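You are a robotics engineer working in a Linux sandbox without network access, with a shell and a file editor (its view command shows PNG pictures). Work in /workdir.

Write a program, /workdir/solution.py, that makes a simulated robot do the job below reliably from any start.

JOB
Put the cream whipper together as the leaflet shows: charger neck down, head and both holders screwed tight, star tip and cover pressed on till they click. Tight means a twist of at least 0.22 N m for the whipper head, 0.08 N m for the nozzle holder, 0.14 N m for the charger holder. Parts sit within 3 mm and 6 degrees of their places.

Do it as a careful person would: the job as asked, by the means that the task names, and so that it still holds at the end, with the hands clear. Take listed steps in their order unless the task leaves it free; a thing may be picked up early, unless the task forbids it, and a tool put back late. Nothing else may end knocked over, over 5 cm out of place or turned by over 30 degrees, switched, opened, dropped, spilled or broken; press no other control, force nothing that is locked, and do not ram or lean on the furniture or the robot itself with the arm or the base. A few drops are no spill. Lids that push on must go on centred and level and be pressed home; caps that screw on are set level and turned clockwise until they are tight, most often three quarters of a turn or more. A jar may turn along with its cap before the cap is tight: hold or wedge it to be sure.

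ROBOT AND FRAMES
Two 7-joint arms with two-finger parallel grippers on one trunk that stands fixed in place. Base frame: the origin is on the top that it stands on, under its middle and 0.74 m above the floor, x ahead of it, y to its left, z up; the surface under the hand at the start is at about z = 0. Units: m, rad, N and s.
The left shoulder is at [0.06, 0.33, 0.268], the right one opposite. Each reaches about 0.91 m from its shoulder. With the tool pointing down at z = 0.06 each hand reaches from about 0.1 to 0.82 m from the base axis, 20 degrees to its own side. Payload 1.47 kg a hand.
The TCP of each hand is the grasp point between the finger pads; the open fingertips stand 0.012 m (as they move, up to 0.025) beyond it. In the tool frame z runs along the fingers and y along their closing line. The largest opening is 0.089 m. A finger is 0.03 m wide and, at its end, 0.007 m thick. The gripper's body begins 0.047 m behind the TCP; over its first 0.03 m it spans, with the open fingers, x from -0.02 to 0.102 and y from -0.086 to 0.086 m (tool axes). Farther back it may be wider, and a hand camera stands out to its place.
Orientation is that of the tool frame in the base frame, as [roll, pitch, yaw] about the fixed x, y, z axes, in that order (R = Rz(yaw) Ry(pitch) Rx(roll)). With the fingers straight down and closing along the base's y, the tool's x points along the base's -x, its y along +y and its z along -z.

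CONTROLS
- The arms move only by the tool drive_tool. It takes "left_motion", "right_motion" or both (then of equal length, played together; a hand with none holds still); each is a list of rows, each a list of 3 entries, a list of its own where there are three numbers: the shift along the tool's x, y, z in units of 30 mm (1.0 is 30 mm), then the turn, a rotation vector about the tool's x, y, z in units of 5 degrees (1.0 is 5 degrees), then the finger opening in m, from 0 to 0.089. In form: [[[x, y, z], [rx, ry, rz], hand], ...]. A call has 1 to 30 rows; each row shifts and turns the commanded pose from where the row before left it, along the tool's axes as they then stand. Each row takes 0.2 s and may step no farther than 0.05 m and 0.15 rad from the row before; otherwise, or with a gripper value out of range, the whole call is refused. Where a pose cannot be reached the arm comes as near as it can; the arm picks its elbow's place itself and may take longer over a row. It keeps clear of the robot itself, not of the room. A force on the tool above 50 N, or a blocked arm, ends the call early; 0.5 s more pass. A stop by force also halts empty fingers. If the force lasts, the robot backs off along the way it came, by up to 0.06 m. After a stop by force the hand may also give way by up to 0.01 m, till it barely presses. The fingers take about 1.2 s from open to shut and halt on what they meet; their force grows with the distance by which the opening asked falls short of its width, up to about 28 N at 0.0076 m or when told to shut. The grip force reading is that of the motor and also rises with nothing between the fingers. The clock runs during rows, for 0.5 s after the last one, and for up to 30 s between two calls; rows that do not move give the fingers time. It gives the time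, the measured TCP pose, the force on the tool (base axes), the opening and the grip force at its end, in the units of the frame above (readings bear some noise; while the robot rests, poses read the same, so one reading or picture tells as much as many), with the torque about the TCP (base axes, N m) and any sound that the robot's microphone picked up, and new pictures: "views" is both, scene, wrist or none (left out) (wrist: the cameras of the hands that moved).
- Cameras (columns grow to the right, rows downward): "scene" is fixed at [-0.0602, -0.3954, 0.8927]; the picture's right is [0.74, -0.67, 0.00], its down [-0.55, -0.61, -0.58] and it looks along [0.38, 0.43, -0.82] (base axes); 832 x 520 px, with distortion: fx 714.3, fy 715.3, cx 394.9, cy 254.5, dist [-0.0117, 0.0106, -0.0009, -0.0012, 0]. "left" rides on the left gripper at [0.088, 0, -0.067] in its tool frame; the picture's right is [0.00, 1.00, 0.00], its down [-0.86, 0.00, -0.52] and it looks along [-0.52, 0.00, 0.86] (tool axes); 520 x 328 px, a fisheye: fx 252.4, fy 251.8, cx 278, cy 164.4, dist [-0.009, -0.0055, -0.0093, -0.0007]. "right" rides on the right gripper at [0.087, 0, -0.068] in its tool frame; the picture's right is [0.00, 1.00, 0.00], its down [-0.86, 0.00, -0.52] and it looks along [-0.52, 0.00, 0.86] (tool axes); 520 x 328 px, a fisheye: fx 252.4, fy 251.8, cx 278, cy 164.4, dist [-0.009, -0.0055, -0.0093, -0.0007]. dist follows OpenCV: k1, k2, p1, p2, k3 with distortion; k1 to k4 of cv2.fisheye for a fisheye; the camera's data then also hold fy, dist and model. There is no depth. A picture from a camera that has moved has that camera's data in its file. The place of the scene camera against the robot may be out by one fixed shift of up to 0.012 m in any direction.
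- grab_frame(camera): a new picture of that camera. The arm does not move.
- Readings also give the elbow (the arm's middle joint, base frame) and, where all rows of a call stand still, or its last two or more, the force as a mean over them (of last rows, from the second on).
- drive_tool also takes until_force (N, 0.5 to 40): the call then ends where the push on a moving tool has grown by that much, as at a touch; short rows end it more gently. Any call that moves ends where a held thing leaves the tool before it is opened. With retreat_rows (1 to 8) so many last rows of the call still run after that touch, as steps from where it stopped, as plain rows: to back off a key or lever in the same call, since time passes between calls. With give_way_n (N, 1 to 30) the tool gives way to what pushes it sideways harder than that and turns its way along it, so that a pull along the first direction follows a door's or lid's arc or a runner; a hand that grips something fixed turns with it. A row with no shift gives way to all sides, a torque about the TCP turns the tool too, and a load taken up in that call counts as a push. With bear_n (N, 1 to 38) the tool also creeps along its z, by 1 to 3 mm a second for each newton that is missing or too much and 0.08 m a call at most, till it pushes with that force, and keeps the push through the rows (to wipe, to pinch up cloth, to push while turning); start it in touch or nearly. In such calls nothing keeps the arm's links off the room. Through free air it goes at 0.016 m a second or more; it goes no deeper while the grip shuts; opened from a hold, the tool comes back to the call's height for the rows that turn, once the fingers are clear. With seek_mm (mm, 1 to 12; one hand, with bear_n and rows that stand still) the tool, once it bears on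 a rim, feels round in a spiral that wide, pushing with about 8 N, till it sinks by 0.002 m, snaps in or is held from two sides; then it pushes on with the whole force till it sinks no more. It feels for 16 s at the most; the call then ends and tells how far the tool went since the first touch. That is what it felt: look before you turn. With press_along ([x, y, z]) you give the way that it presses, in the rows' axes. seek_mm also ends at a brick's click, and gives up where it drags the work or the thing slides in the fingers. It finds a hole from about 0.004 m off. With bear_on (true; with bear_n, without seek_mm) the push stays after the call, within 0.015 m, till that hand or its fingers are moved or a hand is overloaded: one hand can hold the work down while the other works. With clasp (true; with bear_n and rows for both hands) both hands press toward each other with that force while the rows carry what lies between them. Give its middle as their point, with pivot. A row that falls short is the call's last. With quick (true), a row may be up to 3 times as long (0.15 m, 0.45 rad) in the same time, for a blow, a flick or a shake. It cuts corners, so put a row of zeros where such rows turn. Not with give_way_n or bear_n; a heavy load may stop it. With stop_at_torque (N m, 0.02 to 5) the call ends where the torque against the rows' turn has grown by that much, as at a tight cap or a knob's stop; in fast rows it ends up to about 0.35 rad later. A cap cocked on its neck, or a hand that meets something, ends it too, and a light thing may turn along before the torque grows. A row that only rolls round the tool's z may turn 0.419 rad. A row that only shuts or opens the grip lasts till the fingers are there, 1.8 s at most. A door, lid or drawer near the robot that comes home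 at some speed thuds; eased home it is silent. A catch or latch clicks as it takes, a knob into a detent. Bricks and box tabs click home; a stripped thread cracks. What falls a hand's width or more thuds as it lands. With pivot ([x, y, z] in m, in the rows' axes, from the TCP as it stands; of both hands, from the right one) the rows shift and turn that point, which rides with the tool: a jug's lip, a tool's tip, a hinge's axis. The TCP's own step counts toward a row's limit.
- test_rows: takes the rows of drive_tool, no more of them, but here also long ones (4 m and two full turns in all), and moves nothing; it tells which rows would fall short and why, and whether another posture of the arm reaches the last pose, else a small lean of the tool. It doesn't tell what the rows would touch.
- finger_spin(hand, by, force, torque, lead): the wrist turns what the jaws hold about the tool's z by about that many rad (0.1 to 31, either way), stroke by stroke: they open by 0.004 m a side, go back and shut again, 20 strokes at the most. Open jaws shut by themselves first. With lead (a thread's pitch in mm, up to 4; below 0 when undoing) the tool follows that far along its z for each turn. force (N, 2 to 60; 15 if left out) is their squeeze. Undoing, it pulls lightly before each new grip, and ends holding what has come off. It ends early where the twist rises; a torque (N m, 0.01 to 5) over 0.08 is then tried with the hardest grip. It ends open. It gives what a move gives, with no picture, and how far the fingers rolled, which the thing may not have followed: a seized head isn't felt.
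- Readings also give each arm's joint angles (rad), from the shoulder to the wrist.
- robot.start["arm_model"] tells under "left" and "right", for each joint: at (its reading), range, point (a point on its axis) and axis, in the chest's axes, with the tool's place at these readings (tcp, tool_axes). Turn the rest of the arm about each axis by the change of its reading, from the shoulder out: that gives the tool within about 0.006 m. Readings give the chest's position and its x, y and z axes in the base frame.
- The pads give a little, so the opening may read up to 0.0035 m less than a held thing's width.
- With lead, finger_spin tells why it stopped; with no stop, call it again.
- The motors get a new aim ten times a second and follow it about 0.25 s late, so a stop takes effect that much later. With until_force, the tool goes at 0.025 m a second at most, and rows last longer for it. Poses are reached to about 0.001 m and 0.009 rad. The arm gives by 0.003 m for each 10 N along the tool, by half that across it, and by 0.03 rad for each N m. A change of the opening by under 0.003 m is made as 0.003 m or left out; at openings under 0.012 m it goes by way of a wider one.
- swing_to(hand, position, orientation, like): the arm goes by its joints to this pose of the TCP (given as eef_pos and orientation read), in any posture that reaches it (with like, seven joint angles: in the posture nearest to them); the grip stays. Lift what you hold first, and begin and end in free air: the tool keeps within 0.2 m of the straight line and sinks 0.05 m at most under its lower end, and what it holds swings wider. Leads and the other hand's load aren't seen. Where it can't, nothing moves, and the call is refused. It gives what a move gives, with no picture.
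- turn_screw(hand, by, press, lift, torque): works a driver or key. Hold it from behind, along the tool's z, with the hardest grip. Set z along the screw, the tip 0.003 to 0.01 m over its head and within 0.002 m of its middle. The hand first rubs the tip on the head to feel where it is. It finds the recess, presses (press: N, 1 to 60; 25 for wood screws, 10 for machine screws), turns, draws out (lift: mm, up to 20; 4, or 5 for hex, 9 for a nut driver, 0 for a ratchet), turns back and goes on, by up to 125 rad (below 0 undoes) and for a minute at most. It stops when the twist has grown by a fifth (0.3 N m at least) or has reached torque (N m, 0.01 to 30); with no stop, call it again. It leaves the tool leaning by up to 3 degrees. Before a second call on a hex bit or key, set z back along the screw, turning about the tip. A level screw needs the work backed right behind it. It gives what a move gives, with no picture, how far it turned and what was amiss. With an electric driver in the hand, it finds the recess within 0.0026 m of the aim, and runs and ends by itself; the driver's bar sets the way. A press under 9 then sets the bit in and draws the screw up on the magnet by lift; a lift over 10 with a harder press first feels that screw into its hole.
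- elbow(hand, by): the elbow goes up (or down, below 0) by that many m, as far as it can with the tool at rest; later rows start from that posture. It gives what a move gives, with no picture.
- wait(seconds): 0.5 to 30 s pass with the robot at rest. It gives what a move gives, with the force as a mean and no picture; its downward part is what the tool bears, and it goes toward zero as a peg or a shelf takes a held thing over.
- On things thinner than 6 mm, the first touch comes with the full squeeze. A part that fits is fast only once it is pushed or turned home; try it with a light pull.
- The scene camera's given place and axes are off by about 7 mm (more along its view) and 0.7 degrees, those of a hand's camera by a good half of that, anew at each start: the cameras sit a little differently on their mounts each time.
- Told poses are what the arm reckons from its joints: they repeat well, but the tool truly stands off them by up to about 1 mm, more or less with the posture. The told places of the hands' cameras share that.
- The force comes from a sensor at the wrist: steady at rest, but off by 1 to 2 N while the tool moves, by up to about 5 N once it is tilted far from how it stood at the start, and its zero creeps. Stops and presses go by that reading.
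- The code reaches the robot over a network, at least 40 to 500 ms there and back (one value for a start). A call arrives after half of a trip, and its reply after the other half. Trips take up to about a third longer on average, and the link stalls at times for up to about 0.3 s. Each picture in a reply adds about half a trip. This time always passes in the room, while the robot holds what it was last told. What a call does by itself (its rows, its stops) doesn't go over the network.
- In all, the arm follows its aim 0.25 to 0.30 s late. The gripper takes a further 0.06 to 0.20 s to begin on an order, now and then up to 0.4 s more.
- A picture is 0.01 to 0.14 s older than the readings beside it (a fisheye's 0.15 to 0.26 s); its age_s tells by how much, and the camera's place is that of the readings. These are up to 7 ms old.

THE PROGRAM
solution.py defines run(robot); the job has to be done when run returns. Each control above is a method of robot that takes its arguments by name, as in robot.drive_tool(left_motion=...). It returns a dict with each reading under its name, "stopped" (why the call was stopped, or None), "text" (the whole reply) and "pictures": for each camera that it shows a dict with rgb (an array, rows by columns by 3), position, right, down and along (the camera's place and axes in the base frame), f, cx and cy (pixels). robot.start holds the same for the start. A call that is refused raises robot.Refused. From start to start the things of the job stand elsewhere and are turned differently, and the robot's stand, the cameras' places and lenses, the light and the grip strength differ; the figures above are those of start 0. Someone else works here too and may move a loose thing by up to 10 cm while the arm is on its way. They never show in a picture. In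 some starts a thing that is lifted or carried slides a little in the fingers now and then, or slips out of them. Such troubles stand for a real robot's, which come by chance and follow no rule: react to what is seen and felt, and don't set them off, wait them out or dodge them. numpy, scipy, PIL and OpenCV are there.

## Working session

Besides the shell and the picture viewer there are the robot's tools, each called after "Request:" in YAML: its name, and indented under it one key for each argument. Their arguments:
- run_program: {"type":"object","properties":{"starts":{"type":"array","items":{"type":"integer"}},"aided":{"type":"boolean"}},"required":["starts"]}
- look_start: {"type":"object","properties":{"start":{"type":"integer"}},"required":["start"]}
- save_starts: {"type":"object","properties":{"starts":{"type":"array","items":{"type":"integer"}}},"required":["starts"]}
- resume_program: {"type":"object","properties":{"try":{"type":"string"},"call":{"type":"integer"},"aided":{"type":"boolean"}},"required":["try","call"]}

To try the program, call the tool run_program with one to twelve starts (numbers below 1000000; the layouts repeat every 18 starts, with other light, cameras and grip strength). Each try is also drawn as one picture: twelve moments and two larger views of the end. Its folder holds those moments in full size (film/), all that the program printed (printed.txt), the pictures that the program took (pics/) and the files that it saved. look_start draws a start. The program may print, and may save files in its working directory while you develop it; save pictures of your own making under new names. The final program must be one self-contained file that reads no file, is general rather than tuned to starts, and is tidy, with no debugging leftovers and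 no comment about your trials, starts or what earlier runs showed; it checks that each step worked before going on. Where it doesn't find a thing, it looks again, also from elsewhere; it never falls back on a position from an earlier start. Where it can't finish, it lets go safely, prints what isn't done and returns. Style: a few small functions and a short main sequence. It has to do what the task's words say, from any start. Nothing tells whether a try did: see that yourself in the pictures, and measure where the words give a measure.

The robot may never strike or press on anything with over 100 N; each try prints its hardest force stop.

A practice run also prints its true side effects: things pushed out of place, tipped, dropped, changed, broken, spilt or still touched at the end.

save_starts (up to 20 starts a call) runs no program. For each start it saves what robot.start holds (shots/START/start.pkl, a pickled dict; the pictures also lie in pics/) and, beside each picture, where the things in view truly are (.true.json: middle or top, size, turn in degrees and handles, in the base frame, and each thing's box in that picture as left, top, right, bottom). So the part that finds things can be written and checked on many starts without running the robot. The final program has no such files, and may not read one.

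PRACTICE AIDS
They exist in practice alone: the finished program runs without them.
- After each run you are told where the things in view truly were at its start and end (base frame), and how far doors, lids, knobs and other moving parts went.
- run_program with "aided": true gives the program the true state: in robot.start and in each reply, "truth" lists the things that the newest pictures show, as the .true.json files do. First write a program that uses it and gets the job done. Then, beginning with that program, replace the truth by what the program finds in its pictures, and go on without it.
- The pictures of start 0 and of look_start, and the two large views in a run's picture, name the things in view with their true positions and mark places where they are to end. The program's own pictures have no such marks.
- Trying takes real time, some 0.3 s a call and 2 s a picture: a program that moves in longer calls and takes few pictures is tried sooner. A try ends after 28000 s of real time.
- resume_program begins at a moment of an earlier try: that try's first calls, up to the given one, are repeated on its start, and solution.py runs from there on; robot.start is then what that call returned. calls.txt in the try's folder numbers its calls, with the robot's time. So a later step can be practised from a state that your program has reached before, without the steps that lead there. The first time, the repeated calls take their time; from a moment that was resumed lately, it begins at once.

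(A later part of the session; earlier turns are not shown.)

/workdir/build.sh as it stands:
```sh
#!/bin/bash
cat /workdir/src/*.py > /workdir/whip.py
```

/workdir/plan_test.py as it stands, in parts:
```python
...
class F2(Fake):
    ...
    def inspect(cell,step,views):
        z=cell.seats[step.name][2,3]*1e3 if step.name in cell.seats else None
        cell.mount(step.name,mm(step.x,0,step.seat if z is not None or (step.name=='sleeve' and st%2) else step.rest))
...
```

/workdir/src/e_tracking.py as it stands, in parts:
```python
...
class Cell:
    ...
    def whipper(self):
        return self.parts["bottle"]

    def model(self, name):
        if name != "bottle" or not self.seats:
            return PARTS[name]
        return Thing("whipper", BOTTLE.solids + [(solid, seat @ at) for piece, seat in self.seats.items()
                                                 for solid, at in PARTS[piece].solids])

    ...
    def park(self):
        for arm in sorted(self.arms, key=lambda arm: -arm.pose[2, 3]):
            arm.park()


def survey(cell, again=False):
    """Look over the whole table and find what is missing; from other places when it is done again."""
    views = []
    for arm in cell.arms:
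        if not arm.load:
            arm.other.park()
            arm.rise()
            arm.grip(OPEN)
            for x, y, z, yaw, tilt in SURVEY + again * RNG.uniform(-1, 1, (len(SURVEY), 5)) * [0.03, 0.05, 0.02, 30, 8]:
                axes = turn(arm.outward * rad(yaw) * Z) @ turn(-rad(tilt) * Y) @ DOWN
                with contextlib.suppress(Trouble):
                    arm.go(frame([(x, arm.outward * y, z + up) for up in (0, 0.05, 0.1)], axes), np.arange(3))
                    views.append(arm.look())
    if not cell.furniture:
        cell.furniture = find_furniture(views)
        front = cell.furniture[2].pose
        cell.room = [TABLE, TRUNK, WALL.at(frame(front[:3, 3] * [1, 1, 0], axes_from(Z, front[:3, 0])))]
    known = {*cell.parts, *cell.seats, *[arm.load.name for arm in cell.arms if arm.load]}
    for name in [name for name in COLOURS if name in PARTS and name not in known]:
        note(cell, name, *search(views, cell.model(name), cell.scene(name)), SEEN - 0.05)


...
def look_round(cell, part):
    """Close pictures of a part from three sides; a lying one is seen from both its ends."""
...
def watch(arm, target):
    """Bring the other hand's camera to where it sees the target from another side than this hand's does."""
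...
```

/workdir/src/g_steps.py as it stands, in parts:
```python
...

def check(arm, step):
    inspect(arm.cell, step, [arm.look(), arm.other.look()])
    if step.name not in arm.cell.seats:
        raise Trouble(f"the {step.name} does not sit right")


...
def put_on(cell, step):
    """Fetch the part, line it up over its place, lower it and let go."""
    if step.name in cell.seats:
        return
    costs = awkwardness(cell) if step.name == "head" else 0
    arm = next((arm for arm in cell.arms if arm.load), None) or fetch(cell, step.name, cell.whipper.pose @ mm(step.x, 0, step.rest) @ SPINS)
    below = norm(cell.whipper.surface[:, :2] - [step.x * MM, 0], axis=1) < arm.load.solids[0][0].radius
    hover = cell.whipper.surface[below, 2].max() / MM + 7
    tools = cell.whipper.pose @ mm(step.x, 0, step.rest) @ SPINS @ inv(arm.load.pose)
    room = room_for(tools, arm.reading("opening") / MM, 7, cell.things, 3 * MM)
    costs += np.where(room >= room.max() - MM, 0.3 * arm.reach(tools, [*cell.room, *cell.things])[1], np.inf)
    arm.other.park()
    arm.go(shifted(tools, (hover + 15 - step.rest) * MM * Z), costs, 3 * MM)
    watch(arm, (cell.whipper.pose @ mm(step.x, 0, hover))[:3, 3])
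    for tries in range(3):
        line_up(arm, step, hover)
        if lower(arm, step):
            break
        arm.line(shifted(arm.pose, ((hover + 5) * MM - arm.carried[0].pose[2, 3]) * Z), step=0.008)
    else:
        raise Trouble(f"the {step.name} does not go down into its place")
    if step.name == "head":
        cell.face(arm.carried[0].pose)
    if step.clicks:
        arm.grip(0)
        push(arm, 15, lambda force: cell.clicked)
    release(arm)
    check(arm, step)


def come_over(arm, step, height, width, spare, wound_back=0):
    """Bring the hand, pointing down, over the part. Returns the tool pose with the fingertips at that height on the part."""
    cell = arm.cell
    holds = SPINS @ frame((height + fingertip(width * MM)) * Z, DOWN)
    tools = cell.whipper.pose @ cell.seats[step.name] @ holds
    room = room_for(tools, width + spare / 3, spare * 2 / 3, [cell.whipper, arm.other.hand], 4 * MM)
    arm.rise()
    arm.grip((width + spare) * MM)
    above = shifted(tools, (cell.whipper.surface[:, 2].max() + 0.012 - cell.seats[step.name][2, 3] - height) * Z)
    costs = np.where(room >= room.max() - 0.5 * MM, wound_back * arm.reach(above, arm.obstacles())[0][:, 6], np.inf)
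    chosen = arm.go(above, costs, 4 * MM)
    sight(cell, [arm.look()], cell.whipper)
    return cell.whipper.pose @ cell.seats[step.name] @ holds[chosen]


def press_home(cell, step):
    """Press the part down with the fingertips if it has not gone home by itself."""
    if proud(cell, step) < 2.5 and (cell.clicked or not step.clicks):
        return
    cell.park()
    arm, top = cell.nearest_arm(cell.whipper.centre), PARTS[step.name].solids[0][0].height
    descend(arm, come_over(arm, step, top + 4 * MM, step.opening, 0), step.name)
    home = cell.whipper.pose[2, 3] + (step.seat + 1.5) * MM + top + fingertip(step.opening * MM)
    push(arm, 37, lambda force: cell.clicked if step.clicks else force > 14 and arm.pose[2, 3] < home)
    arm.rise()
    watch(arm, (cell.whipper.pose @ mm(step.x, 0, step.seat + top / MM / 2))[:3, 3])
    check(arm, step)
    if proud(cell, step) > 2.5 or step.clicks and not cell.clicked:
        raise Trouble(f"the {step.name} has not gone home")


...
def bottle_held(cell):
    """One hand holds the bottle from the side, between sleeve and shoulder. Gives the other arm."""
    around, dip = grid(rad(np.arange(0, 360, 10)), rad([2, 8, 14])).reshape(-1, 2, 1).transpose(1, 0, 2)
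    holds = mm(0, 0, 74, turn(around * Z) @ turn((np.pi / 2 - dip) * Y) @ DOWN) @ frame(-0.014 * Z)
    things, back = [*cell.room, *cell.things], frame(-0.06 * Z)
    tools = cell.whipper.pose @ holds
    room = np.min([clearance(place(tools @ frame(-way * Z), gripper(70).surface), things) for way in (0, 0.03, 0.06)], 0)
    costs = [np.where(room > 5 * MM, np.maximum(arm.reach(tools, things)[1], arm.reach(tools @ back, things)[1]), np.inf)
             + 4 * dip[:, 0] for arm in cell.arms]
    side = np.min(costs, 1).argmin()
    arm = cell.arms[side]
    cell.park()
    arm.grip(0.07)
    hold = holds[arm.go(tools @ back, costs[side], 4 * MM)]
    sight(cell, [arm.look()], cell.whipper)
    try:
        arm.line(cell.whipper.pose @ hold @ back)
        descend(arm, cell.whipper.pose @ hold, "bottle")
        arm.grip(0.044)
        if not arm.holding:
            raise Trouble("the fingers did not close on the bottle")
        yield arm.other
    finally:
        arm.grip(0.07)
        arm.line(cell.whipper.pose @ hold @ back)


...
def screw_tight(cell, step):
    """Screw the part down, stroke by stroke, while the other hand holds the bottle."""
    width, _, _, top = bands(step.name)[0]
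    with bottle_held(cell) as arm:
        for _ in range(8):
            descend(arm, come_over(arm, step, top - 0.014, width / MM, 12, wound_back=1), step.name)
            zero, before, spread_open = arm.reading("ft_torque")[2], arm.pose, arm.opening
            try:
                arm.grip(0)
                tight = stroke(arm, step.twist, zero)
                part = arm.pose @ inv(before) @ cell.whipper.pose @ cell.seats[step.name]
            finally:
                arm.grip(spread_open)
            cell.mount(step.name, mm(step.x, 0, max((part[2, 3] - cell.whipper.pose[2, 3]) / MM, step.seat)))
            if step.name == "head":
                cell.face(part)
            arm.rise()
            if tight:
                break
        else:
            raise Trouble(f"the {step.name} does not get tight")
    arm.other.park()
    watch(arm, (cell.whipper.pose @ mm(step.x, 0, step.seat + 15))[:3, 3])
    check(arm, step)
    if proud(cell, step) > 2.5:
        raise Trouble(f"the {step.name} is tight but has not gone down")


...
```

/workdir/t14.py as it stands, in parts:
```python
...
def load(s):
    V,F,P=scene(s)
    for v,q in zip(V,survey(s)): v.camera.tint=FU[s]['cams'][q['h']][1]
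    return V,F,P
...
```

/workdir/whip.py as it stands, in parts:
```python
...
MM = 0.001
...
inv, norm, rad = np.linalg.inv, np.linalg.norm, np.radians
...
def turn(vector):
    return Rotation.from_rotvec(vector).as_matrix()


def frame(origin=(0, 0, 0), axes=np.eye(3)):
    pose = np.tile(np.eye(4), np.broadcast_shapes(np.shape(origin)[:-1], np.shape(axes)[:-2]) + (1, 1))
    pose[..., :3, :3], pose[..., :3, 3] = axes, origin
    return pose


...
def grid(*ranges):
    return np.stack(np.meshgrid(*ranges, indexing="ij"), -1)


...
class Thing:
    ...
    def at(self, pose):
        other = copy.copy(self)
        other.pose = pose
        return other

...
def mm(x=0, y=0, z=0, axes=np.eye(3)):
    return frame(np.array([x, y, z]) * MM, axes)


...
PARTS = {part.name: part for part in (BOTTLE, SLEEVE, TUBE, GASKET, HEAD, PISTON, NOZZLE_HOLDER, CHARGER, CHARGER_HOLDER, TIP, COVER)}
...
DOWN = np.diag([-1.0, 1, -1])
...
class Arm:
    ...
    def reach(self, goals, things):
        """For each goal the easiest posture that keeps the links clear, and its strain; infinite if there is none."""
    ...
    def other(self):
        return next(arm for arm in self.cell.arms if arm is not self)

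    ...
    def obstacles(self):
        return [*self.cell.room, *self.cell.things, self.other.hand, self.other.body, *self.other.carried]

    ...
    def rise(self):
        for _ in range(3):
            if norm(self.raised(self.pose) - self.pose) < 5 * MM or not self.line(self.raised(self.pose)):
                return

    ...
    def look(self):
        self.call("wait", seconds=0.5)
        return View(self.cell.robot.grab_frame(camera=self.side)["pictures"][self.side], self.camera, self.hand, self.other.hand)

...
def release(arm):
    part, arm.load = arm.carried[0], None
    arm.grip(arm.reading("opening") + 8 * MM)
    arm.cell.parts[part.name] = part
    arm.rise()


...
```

```bash
cd /workdir; cat > sub.py <<'E'
def sub(fn,*pairs):
    fn='/workdir/'+fn;s=open(fn).read()
    for a,b in pairs:
        assert s.count(a)==1,(fn,a,s.count(a))
        s=s.replace(a,b)
    open(fn,'w').write(s)
E
python - <<'E'
from sub import sub
sub('src/g_steps.py',
('< arm.load.solids[0][0].radius\n','< arm.load.solids[0][0].radius + 4 * MM\n'),
('''    around, dip = grid(rad(np.arange(0, 360, 10)), rad([2, 8, 14])).reshape(-1, 2, 1).transpose(1, 0, 2)
    holds = mm(0, 0, 74, turn(around * Z) @ turn((np.pi / 2 - dip) * Y) @ DOWN) @ frame(-0.014 * Z)
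''','''    holds = mm(0, 0, 74, turn(rad(np.arange(0, 360, 5))[:, None] * Z) @ turn(rad(88) * Y) @ DOWN) @ frame(-0.015 * Z)
'''),
('''np.inf)
             + 4 * dip[:, 0] for arm in cell.arms]''','''np.inf)
             for arm in cell.arms]'''),
('top - 0.014','top - 0.012'),
('wound_back * arm.reach(above, arm.obstacles())[0][:, 6]','wound_back * np.abs(arm.reach(above, arm.obstacles())[0][:, 6] + 2.6)'),
('''    arm.rise()
    watch(arm, (cell.whipper.pose @ mm(step.x, 0, step.seat + top / MM / 2))[:3, 3])
    check(arm, step)
''','''    arm.rise()
    check(cell, step, look_round(cell, cell.piece(step.name)))
'''),
('''    arm.other.park()
    watch(arm, (cell.whipper.pose @ mm(step.x, 0, step.seat + 15))[:3, 3])
    check(arm, step)
''','''    cell.park()
    check(cell, step, look_round(cell, cell.piece(step.name)))
'''),
('''def check(arm, step):
    inspect(arm.cell, step, [arm.look(), arm.other.look()])
    if step.name not in arm.cell.seats:''','''def check(cell, step, views):
    inspect(cell, step, views)
    if step.name not in cell.seats:'''),
('''    release(arm)
    check(arm, step)
''','''    release(arm)
    check(cell, step, [arm.look(), arm.other.look()])
'''),
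("tools = cell.whipper.pose @ cell.seats[step.name] @ holds","tools = cell.piece(step.name).pose @ holds"),
("return cell.whipper.pose @ cell.seats[step.name] @ holds[chosen]","return cell.piece(step.name).pose @ holds[chosen]"),
("inv(before) @ cell.whipper.pose @ cell.seats[step.name]","inv(before) @ cell.piece(step.name).pose"))
sub('src/e_tracking.py',('''    def model(self, name):''','''    def piece(self, name):
        return PARTS[name].at(self.whipper.pose @ self.seats[name])

    def model(self, name):'''))
E
./build.sh; time OMP_NUM_THREADS=1 timeout 570 python plan_test.py > o1.txt; cut -c1-260 o1.txt
```

```text
== 0 cpu 32 calls 315 t 552
   sleeve: (l lean0 z33 w7+16 2s) 154s cpu3
   measuring tube: (l lean75 z54 w29+16 2s) 213s cpu4
   gasket: (none 0s) (l lean0 z-9 w43+16 0s) (l lean30 z9 w7+16 0s) 328s cpu5 route1 right 1s n0 watch
   head: (l lean0 z15 w57+16 0s) [hold right 2.0] st225 st278 st207 st274 st205 <run:1551>fit_part:1520>screw_tight:1491>park:932>park:865>go:848>Trouble with the head: the left arm finds no free way.
 <run:1551>fit_part:1518>take_stock:1503>park:932>park:865>go:848>Trouble with the head: the left arm finds no free way.
 <run:1551>fit_part:1518>take_stock:1503>park:932>park:865>go:848>Trouble with the head: the left arm finds no free way.
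 <run:1551>fit_part:1518>take_stock:1503>park:932>park:865>go:848>Trouble with the head: the left arm finds no free way.
 <run:1551>fit_part:1518>take_stock:1503>park:932>park:865>go:848>Trouble with the head: the left arm finds no free way.
 <run:1551>fit_part:1518>take_stock:1503>park:932>park:865>go:848>Trouble with the head: the left arm finds no free way.
 <run:1551>fit_part:1524>Stopped, since the head could not be fitted. Not fitted: head, piston, nozzle holder, charger, charger holder, star tip, cover.
 <run:1556>clear_hands:1543>park:865>go:848>
== 1 cpu 29 calls 705 t 1288
   sleeve: (l lean0 z33 w7+16 2s) 125s cpu3
   measuring tube: (r lean0 z38 w29+16 1s) 186s cpu2
   gasket: (none 0s) (l lean0 z-9 w43+16 0s) (l lean30 z9 w7+16 0s) 301s cpu4
   head: (l lean0 z15 w57+16 0s) [hold left 2.1] st287 st270 st300 st240 512s cpu3
   piston: (l lean0 z27 w10+16 1s) 575s cpu2
   nozzle holder: (r lean90 z17 w22+16 0s) [hold left 2.1] st290 st290 st290 st290 798s cpu4
   charger: (l lean0 z41 w18+16 0s) 872s cpu2
   charger holder: (l lean75 z51 w30+16 0s) [hold left 2.1] st301 st301 st301 st301 1100s cpu4
   star tip: (r lean90 z11 w19+16 0s) 1192s cpu2
   cover: (r lean75 z17 w20+16 0s) 1284s cpu2The whipper is put together.

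== 2 cpu 33 calls 718 t 1310
   sleeve: (r lean0 z33 w7+16 2s) 164s cpu3
   measuring tube: (r lean75 z54 w29+16 2s) 230s cpu4
   gasket: (none 0s) (l lean0 z-9 w43+16 0s) (l lean30 z9 w7+16 0s) 345s cpu4
   head: (l lean0 z15 w57+16 0s) [hold left 2.2] st292 st270 st300 st240 565s cpu5 route1 right 1s n0 watch
   piston: (l lean0 z26 w10+16 1s) 628s cpu3 route1 right 0s n0 watch
   nozzle holder: (r lean75 z15 w22+16 0s) [hold left 2.2] st295 st295 st295 st295 844s cpu4
   charger: (r lean0 z41 w18+16 0s) 899s cpu2 route1 left 1s n0 watch
   charger holder: (r lean75 z51 w30+16 0s) [hold left 2.2] st291 st291 st291 st291 1116s cpu3
   star tip: (r lean90 z11 w19+16 0s) 1206s cpu2
   cover: (r lean90 z19 w20+16 0s) 1304s cpu2The whipper is put together.

== 3 cpu 46 calls 730 t 1343
   sleeve: (r lean0 z33 w7+16 2s) 137s cpu3
   measuring tube: (r lean75 z54 w29+16 3s) 207s cpu6 route1 left 1s n0 watch
   gasket: (none 0s) (l lean0 z-9 w43+16 0s) (l lean30 z9 w7+16 0s) 326s cpu3
   head: (l lean0 z15 w57+16 0s) [hold left 2.8] st293 st300 st240 st300 551s cpu4
   piston: (l lean0 z27 w10+16 1s) 615s cpu7 route1 right 3s n0 watch
   nozzle holder: (l lean75 z15 w22+16 0s) [hold left 2.8] st293 st293 st293 st293 860s cpu6
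   charger: (r lean0 z41 w18+16 0s) 913s cpu4 route1 left 1s n0 watch
   charger holder: (l lean90 z53 w30+16 2s) [hold left 2.8] st294 st294 st294 st294 1155s cpu7
   star tip: (l lean90 z13 w19+16 0s) 1248s cpu3
   cover: (r lean90 z17 w20+16 0s) 1339s cpu2The whipper is put together.

== 4 cpu 139 calls 776 t 1422
   sleeve: (r lean0 z33 w7+16 2s) 170s cpu3
   measuring tube: (r lean45 z50 w29+16 5s) <run:1551>fit_part:1519>put_on:1370>fetch:1244>pick:1148>reach_for:1138>go:848>Trouble with the measuring tube: the right arm finds no free way.
 (r lean45 z50 w29+16 5s) 275s cpu101 route1 right 3s n0 reach_for route4 right 26s n0 reach_for route4 right 27s n4 reach_for route1 right 2s n0 put_on route4 right 16s n6 put_on route1 left 0s n0 watch route1 left 1s n0 watch HIT right hand -2 in rise
   gasket: (none 0s) (r lean0 z-9 w43+16 0s) (l lean30 z9 w7+16 1s) 420s cpu10 short right 1mm [ 1.3  1.3  0.   0.4 -0.   1.4  2.6] rise short right 3mm [ 1.3  1.2  0.   0.5 -0.   1.4  2.6] rise
   head: (l lean0 z15 w57+16 0s) [hold left 2.6] st307 st270 st300 st240 634s cpu4
   piston: (r lean0 z26 w10+16 1s) 691s cpu3
   nozzle holder: (l lean75 z15 w22+16 0s) [hold left 2.6] st295 st295 st295 st295 927s cpu5
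   charger: (l lean0 z41 w18+16 0s) 988s cpu1
   charger holder: (l lean75 z51 w30+16 0s) [hold left 2.6] st292 st292 st292 st292 1222s cpu5
   star tip: (l lean90 z11 w19+16 0s) 1324s cpu3
   cover: (l lean90 z17 w20+16 0s) 1418s cpu4The whipper is put together.

== 5 cpu 41 calls 275 t 445
   sleeve: (r lean0 z33 w7+16 3s) 138s cpu4
   measuring tube: (l lean90 z54 w29+16 4s) 206s cpu6
   gasket: (none 0s) (l lean0 z-9 w43+16 0s) (l lean30 z9 w7+16 0s) 323s cpu5 route1 right 0s n0 watch route1 right 1s n0 watch
   head: (r lean0 z15 w57+16 0s) [hold right 2.2] st223 <run:1551>fit_part:1520>screw_tight:1475>come_over:1405>go:848>Trouble with the head: the left arm finds no free way.
 <run:1551>fit_part:1518>take_stock:1503>park:932>park:865>go:848>Trouble with the head: the left arm finds no free way.
 <run:1551>fit_part:1518>take_stock:1503>park:932>park:865>go:848>Trouble with the head: the left arm finds no free way.
 <run:1551>fit_part:1518>take_stock:1503>park:932>park:865>go:848>Trouble with the head: the left arm finds no free way.
 <run:1551>fit_part:1518>take_stock:1503>park:932>park:865>go:848>Trouble with the head: the left arm finds no free way.
 <run:1551>fit_part:1518>take_stock:1503>park:932>park:865>go:848>Trouble with the head: the left arm finds no free way.
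 <run:1551>fit_part:1524>Stopped, since the head could not be fitted. Not fitted: head, piston, nozzle holder, charger, charger holder, star tip, cover.
 <run:1556>clear_hands:1543>park:865>go:848>
== 6 cpu 187 calls 651 t 1204
   sleeve: (r lean0 z33 w7+16 2s) 166s cpu3
   measuring tube: (l lean0 z38 w29+16 1s) 214s cpu2
   gasket: (none 0s) (l lean0 z-9 w43+16 0s) (l lean30 z9 w7+16 1s) 330s cpu4
   head: (l lean0 z15 w57+16 0s) [hold left 2.3] st301 st255 st300 st240 545s cpu4
   piston: (r lean0 z26 w10+16 1s) 598s cpu2
   nozzle holder: (r lean75 z15 w22+16 0s) [hold left 2.3] st289 st289 st289 st289 824s cpu3
   charger: (r lean0 z41 w18+16 0s) 889s cpu1
   charger holder: (r lean75 z51 w30+16 0s) [hold left 2.0] st300 st300 st300 st300 1115s cpu5
   star tip: (l lean90 z11 w19+16 0s) <run:1551>fit_part:1520>press_home:1414>park:932>park:865>go:848>Trouble with the star tip: the left arm finds no free way.
 <run:1551>fit_part:1518>take_stock:1503>park:932>park:865>go:848>Trouble with the star tip: the left arm finds no free way.
 <run:1551>fit_part:1518>take_stock:1503>park:932>park:865>go:848>Trouble with the star tip: the left arm finds no free way.
 <run:1551>fit_part:1518>take_stock:1503>park:932>park:865>go:848>Trouble with the star tip: the left arm finds no free way.
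 <run:1551>fit_part:1518>take_stock:1503>park:932>park:865>go:848>Trouble with the star tip: the left arm finds no free way.
 <run:1551>fit_part:1518>take_stock:1503>park:932>park:865>go:848>Trouble with the star tip: the left arm finds no free way.
 <run:1551>fit_part:1524>Stopped, since the star tip could not be fitted. Not fitted: star tip, cover.
 <run:1556>clear_hands:1543>park:865>go:848>
== 7 cpu 105 calls 747 t 1396
   sleeve: (r lean0 z33 w7+16 3s) 134s cpu4
   measuring tube: (r lean0 z38 w29+16 1s) 195s cpu2
   gasket: (none 0s) (l lean0 z-9 w43+16 0s) (l lean30 z9 w7+16 1s) 307s cpu4 route1 right 0s n0 watch
   head: (l lean0 z15 w57+16 0s) [hold left 2.3] st293 st240 st300 st240 st300 536s cpu4
   piston: (l lean0 z27 w10+16 1s) 599s cpu3
   nozzle holder: (l lean90 z17 w22+16 1s) [hold left 2.3] st291 st291 st291 st291 824s cpu4
   charger: (r lean0 z41 w18+16 0s) 873s cpu1
   charger holder: (r lean90 z11 w30+8 9s) [hold left 2.3] st295 st295 st295 st295 1101s cpu13
   star tip: (none 4s) (none 6s) <run:1551>fit_part:1519>put_on:1370>fetch:1245>shift_aside:1210>Trouble with the star tip: the star tip cannot be grasped where it lies.
 (none 4s) (none 6s) <run:1551>fit_part:1519>put_on:1370>fetch:1245>shift_aside:1210>Trouble with the star tip: the star tip cannot be grasped where it lies.
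 (none 4s) (none 6s) <run:1551>fit_part:1519>put_on:1370>fetch:1245>shift_aside:1210>Trouble with the star tip: the star tip cannot be grasped where it lies.
 (none 4s) (none 6s) <run:1551>fit_part:1519>put_on:1370>fetch:1245>shift_aside:1210>Trouble with the star tip: the star tip cannot be grasped where it lies.
 (none 4s) (none 6s) <run:1551>fit_part:1519>put_on:1370>fetch:1245>shift_aside:1210>Trouble with the star tip: the star tip cannot be grasped where it lies.
 (none 4s) (none 6s) <run:1551>fit_part:1519>put_on:1370>fetch:1245>shift_aside:1210>Trouble with the star tip: the star tip cannot be grasped where it lies.
 <run:1551>fit_part:1524>Stopped, since the star tip could not be fitted. Not fitted: star tip, cover.

== 8 cpu 74 calls 145 t 241
   sleeve: (l lean0 z33 w7+16 2s) 165s cpu4 route1 right 0s n0 watch
   measuring tube: (r lean90 z54 w29+16 3s) 227s cpu4
   gasket: <run:1551>fit_part:1519>put_on:1370>fetch:1241>locate:1009>look_round:974>park:865>go:848>Trouble with the gasket: the right arm finds no free way.
 <run:1551>fit_part:1518>take_stock:1503>park:932>park:865>go:848>Trouble with the gasket: the right arm finds no free way.
 <run:1551>fit_part:1518>take_stock:1503>park:932>park:865>go:848>Trouble with the gasket: the right arm finds no free way.
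 <run:1551>fit_part:1518>take_stock:1503>park:932>park:865>go:848>Trouble with the gasket: the right arm finds no free way.
 <run:1551>fit_part:1518>take_stock:1503>park:932>park:865>go:848>Trouble with the gasket: the right arm finds no free way.
 <run:1551>fit_part:1518>take_stock:1503>park:932>park:865>go:848>Trouble with the gasket: the right arm finds no free way.
 <run:1551>fit_part:1524>Stopped, since the gasket could not be fitted. Not fitted: gasket, head, piston, nozzle holder, charger, charger holder, star tip, cover.
 <run:1556>clear_hands:1543>park:865>go:848>
== 9 cpu 55 calls 723 t 1328
   sleeve: (r lean30 z39 w7+16 6s) 147s cpu9 route1 left 1s n0 watch
   measuring tube: (l lean60 z52 w29+16 2s) 209s cpu4
   gasket: (none 0s) (l lean0 z-9 w43+16 0s) (l lean30 z9 w7+16 0s) 335s cpu10 route1 left 1s n0 put_on route1 right 3s n0 watch
   head: (l lean0 z15 w57+16 0s) [hold left 2.6] st306 st270 st300 st240 544s cpu4
   piston: (l lean0 z26 w10+16 2s) 607s cpu3
   nozzle holder: (r lean105 z21 w22+16 4s) [hold left 2.6] st294 st294 st294 st294 838s cpu8
   charger: (r lean0 z41 w18+16 0s) 891s cpu2
   charger holder: (l lean90 z53 w30+16 2s) [hold left 2.6] st291 st291 st291 st291 1128s cpu7 route1 right 1s n0 watch
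   star tip: (l lean90 z13 w19+8 1s) 1220s cpu3
   cover: (l lean90 z17 w20+16 0s) 1322s cpu3The whipper is put together.

== 10 cpu 34 calls 711 t 1291
   sleeve: (l lean0 z33 w7+16 2s) 161s cpu5 route1 right 1s n0 watch
   measuring tube: (l lean75 z54 w29+16 2s) 220s cpu4
   gasket: (none 0s) (l lean0 z-9 w43+16 0s) (l lean30 z9 w7+16 0s) 333s cpu5 route1 right 1s n0 watch route1 right 0s n0 watch
   head: (r lean0 z15 w57+16 0s) [hold right 1.9] st291 st296 st299 st302 559s cpu4 short left 0mm [ 0.8 -0.   0.1  2.3  0.   0.9 -2.9] screw_tight short left 0mm [ 0.9 -0.   0.1  2.3  0.   0.9 -2.9] grip short left 0mm [ 0.9 -0.1  0.   2.3  0.   0.9 -2.9] ris
   piston: (r lean0 z26 w10+16 1s) 608s cpu2
   nozzle holder: (r lean75 z15 w22+16 0s) [hold right 1.8] st301 st301 st301 st301 828s cpu3 short left 0mm [ 0.9 -0.1  0.   2.2  0.   1.  -2.9] screw_tight short left 0mm [ 1.  -0.1 -0.1  2.2 -0.   1.  -2.9] grip short left 0mm [ 1.1 -0.1 -0.2  2.1 -0.   1.1
   charger: (r lean0 z41 w18+16 0s) 879s cpu1
   charger holder: (r lean75 z51 w30+16 0s) [hold right 1.8] st299 st299 st299 st299 1104s cpu4 short left 0mm [ 1.  -0.2 -0.1  2.2 -0.   1.1 -2.9] screw_tight short left 0mm [ 1.2 -0.2 -0.3  2.2 -0.   1.1 -2.9] grip short left 0mm [ 1.4 -0.2 -0.4  2.2 -0.1  1
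   star tip: (r lean90 z13 w19+16 0s) 1194s cpu2
   cover: (r lean75 z17 w20+16 2s) 1285s cpu3The whipper is put together.

== 11 cpu 51 calls 720 t 1310
   sleeve: (l lean0 z33 w7+16 2s) 125s cpu3
   measuring tube: (l lean0 z38 w29+16 1s) 184s cpu2
   gasket: (none 0s) (l lean0 z-9 w43+16 0s) (l lean30 z9 w7+16 0s) 296s cpu3
   head: (l lean0 z15 w57+16 1s) [hold right 2.0] st240 st297 st300 st229 st298 546s cpu10 route1 right 0s n0 watch short left 0mm [ 0.2  0.3  0.9  2.  -0.3  1.  -2.9] screw_tight short left 0mm [ 0.6  0.2  0.4  2.  -0.1  0.9 -2.9] screw_tight short left 0mm [
   piston: (r lean15 z32 w10+16 12s) 601s cpu14
   nozzle holder: (r lean75 z15 w22+16 0s) [hold right 2.0] st289 st289 st289 st289 836s cpu4 short left 0mm [ 0.4  0.2  0.7  1.9 -0.2  1.1 -2.9] screw_tight short left 0mm [ 0.1  0.4  1.1  1.9 -0.4  1.1 -2.9] grip
   charger: (r lean75 z49 w18+16 0s) 898s cpu2
   charger holder: (r lean75 z41 w30+16 1s) [hold right 2.0] st244 st244 st244 st244 st244 1139s cpu8 route1 right 1s n0 park short left 0mm [ 0.8  0.1  0.3  1.9 -0.   1.1 -2.9] screw_tight HIT left arm -3 in rise
   star tip: (r lean90 z11 w19+16 0s) 1224s cpu2
   cover: (r lean90 z17 w20+16 0s) 1304s cpu2The whipper is put together.

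== 12 cpu 70 calls 239 t 415
   sleeve: (l lean0 z33 w7+16 2s) 156s cpu4 route1 right 1s n0 watch
   measuring tube: (none 5s) (none 4s) <run:1551>fit_part:1519>put_on:1370>fetch:1245>shift_aside:1210>Trouble with the measuring tube: the measuring tube cannot be grasped where it lies.
 (none 5s) (none 5s) <run:1551>fit_part:1519>put_on:1370>fetch:1245>shift_aside:1210>Trouble with the measuring tube: the measuring tube cannot be grasped where it lies.
 (none 5s) (none 5s) <run:1551>fit_part:1519>put_on:1370>fetch:1245>shift_aside:1210>Trouble with the measuring tube: the measuring tube cannot be grasped where it lies.
 (none 5s) (none 5s) <run:1551>fit_part:1519>put_on:1370>fetch:1245>shift_aside:1210>Trouble with the measuring tube: the measuring tube cannot be grasped where it lies.
 (none 5s) (none 4s) <run:1551>fit_part:1519>put_on:1370>fetch:1245>shift_aside:1210>Trouble with the measuring tube: the measuring tube cannot be grasped where it lies.
 (none 5s) (none 4s) <run:1551>fit_part:1519>put_on:1370>fetch:1245>shift_aside:1210>Trouble with the measuring tube: the measuring tube cannot be grasped where it lies.
 <run:1551>fit_part:1524>Stopped, since the measuring tube could not be fitted. Not fitted: measuring tube, gasket, head, piston, nozzle holder, charger, charger holder, star tip, cover.

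== 13 cpu 114 calls 381 t 671
   sleeve: (l lean0 z33 w7+16 1s) 125s cpu2
   measuring tube: (r lean0 z38 w29+16 1s) 188s cpu2
   gasket: (none 0s) (l lean0 z-9 w43+16 0s) (l lean30 z9 w7+16 0s) 311s cpu5 route1 right 1s n0 watch route1 right 0s n0 watch
   head: (l lean0 z15 w57+16 0s) [hold right 2.2] st223 st146 <run:1551>fit_part:1520>screw_tight:1475>come_over:1405>go:848>Trouble with the head: the left arm finds no free way.
 [hold right 2.1] st246 st149 <run:1551>fit_part:1520>screw_tight:1475>come_over:1405>go:848>Trouble with the head: the left arm finds no free way.
 <run:1551>fit_part:1518>take_stock:1503>park:932>park:865>go:848>Trouble with the head: the right arm finds no free way.
 <run:1551>fit_part:1518>take_stock:1503>park:932>park:865>go:848>Trouble with the head: the right arm finds no free way.
 [hold right 2.1] st252 st201 <run:1551>fit_part:1520>screw_tight:1491>park:932>park:865>go:848>Trouble with the head: the left arm finds no free way.
 <run:1551>fit_part:1518>take_stock:1503>park:932>park:865>go:848>Trouble with the head: the left arm finds no free way.
 <run:1551>fit_part:1524>Stopped, since the head could not be fitted. Not fitted: head, piston, nozzle holder, charger, charger holder, star tip, cover.
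 <run:1556>clear_hands:1543>park:865>go:848>
== 14 cpu 32 calls 304 t 540
   sleeve: (l lean0 z33 w7+16 1s) 156s cpu3
   measuring tube: (r lean0 z38 w29+16 1s) 220s cpu2
   gasket: (none 0s) (l lean0 z-9 w43+16 0s) (l lean30 z9 w7+16 0s) 334s cpu3
   head: (l lean0 z15 w57+16 0s) [hold right 2.0] st297 st286 st291 st252 <run:1551>fit_part:1520>screw_tight:1491>park:932>park:865>go:848>Trouble with the head: the left arm finds no free way.
 <run:1551>fit_part:1518>take_stock:1503>park:932>park:865>go:848>Trouble with the head: the left arm finds no free way.
 <run:1551>fit_part:1518>take_stock:1503>park:932>park:865>go:848>Trouble with the head: the left arm finds no free way.
 <run:1551>fit_part:1518>take_stock:1503>park:932>park:865>go:848>Trouble with the head: the left arm finds no free way.
 <run:1551>fit_part:1518>take_stock:1503>park:932>park:865>go:848>Trouble with the head: the left arm finds no free way.
 <run:1551>fit_part:1518>take_stock:1503>park:932>park:865>go:848>Trouble with the head: the left arm finds no free way.
 <run:1551>fit_part:1524>Stopped, since the head could not be fitted. Not fitted: head, piston, nozzle holder, charger, charger holder, star tip, cover.
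 <run:1556>clear_hands:1543>park:865>go:848> <run:1556>clear_hands:1543>park:865>go:848> <run:1556>clear_hands:1543>park:865>go:848> <run:1556>clear_hands:1543>park:865>go:848>
== 15 cpu 55 calls 722 t 1325
   sleeve: (r lean30 z39 w7+16 6s) 138s cpu8 route1 left 0s n0 watch
   measuring tube: (l lean75 z54 w29+16 2s) 201s cpu7 route1 right 2s n0 watch
   gasket: (none 0s) (r lean0 z-9 w43+16 0s) (l lean30 z9 w7+16 0s) 348s cpu10 short right 1mm [ 1.3  1.3  0.   0.4 -0.   1.4  1.9] rise short right 3mm [ 1.3  1.2  0.   0.5 -0.   1.4  1.9] rise
   head: (l lean0 z15 w57+16 0s) [hold left 2.6] st296 st255 st300 st240 553s cpu3
   piston: (l lean0 z27 w10+16 1s) 611s cpu3
   nozzle holder: (r lean90 z17 w22+16 1s) [hold left 2.6] st299 st299 st299 st299 830s cpu4
   charger: (r lean0 z41 w18+16 0s) 881s cpu3 route1 left 2s n0 watch
   charger holder: (l lean90 z53 w30+16 1s) [hold left 2.6] st295 st295 st295 st295 1128s cpu9
   star tip: (l lean90 z11 w19+16 0s) 1234s cpu5 route1 left 1s n0 park
   cover: (r lean90 z17 w20+16 0s) 1319s cpu2The whipper is put together.
/workdir/whip.py:1377: UserWarning: Gimbal lock detected. Setting third angle to zero since it is not possible to uniquely determine all angles.
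  arm.go(shifted(tools, (hover + 15 - step.rest) * MM * Z), costs, 3 * MM)
/workdir/whip.py:770: UserWarning: Gimbal lock detected. Setting third angle to zero since it is not possible to uniquely determine all angles.
  self.cell.state = getattr(self.cell.robot, control)(**arguments)
/workdir/whip.py:1377: UserWarning: Gimbal lock detected. Setting third angle to zero since it is not possible to uniquely determine all angles.
  arm.go(shifted(tools, (hover + 15 - step.rest) * MM * Z), costs, 3 * MM)
/workdir/whip.py:770: UserWarning: Gimbal lock detected. Setting third angle to zero since it is not possible to uniquely determine all angles.
  self.cell.state = getattr(self.cell.robot, control)(**arguments)
/workdir/whip.py:982: UserWarning: Gimbal lock detected. Setting third angle to zero since it is not possible to uniquely determine all angles.
  chosen = arm.go(goals, costs)
/workdir/whip.py:865: UserWarning: Gimbal lock detected. Setting third angle to zero since it is not possible to uniquely determine all angles.
  self.go(goal[None])

real	9m30.011s
user	0m0.398s
sys	0m0.041s
```

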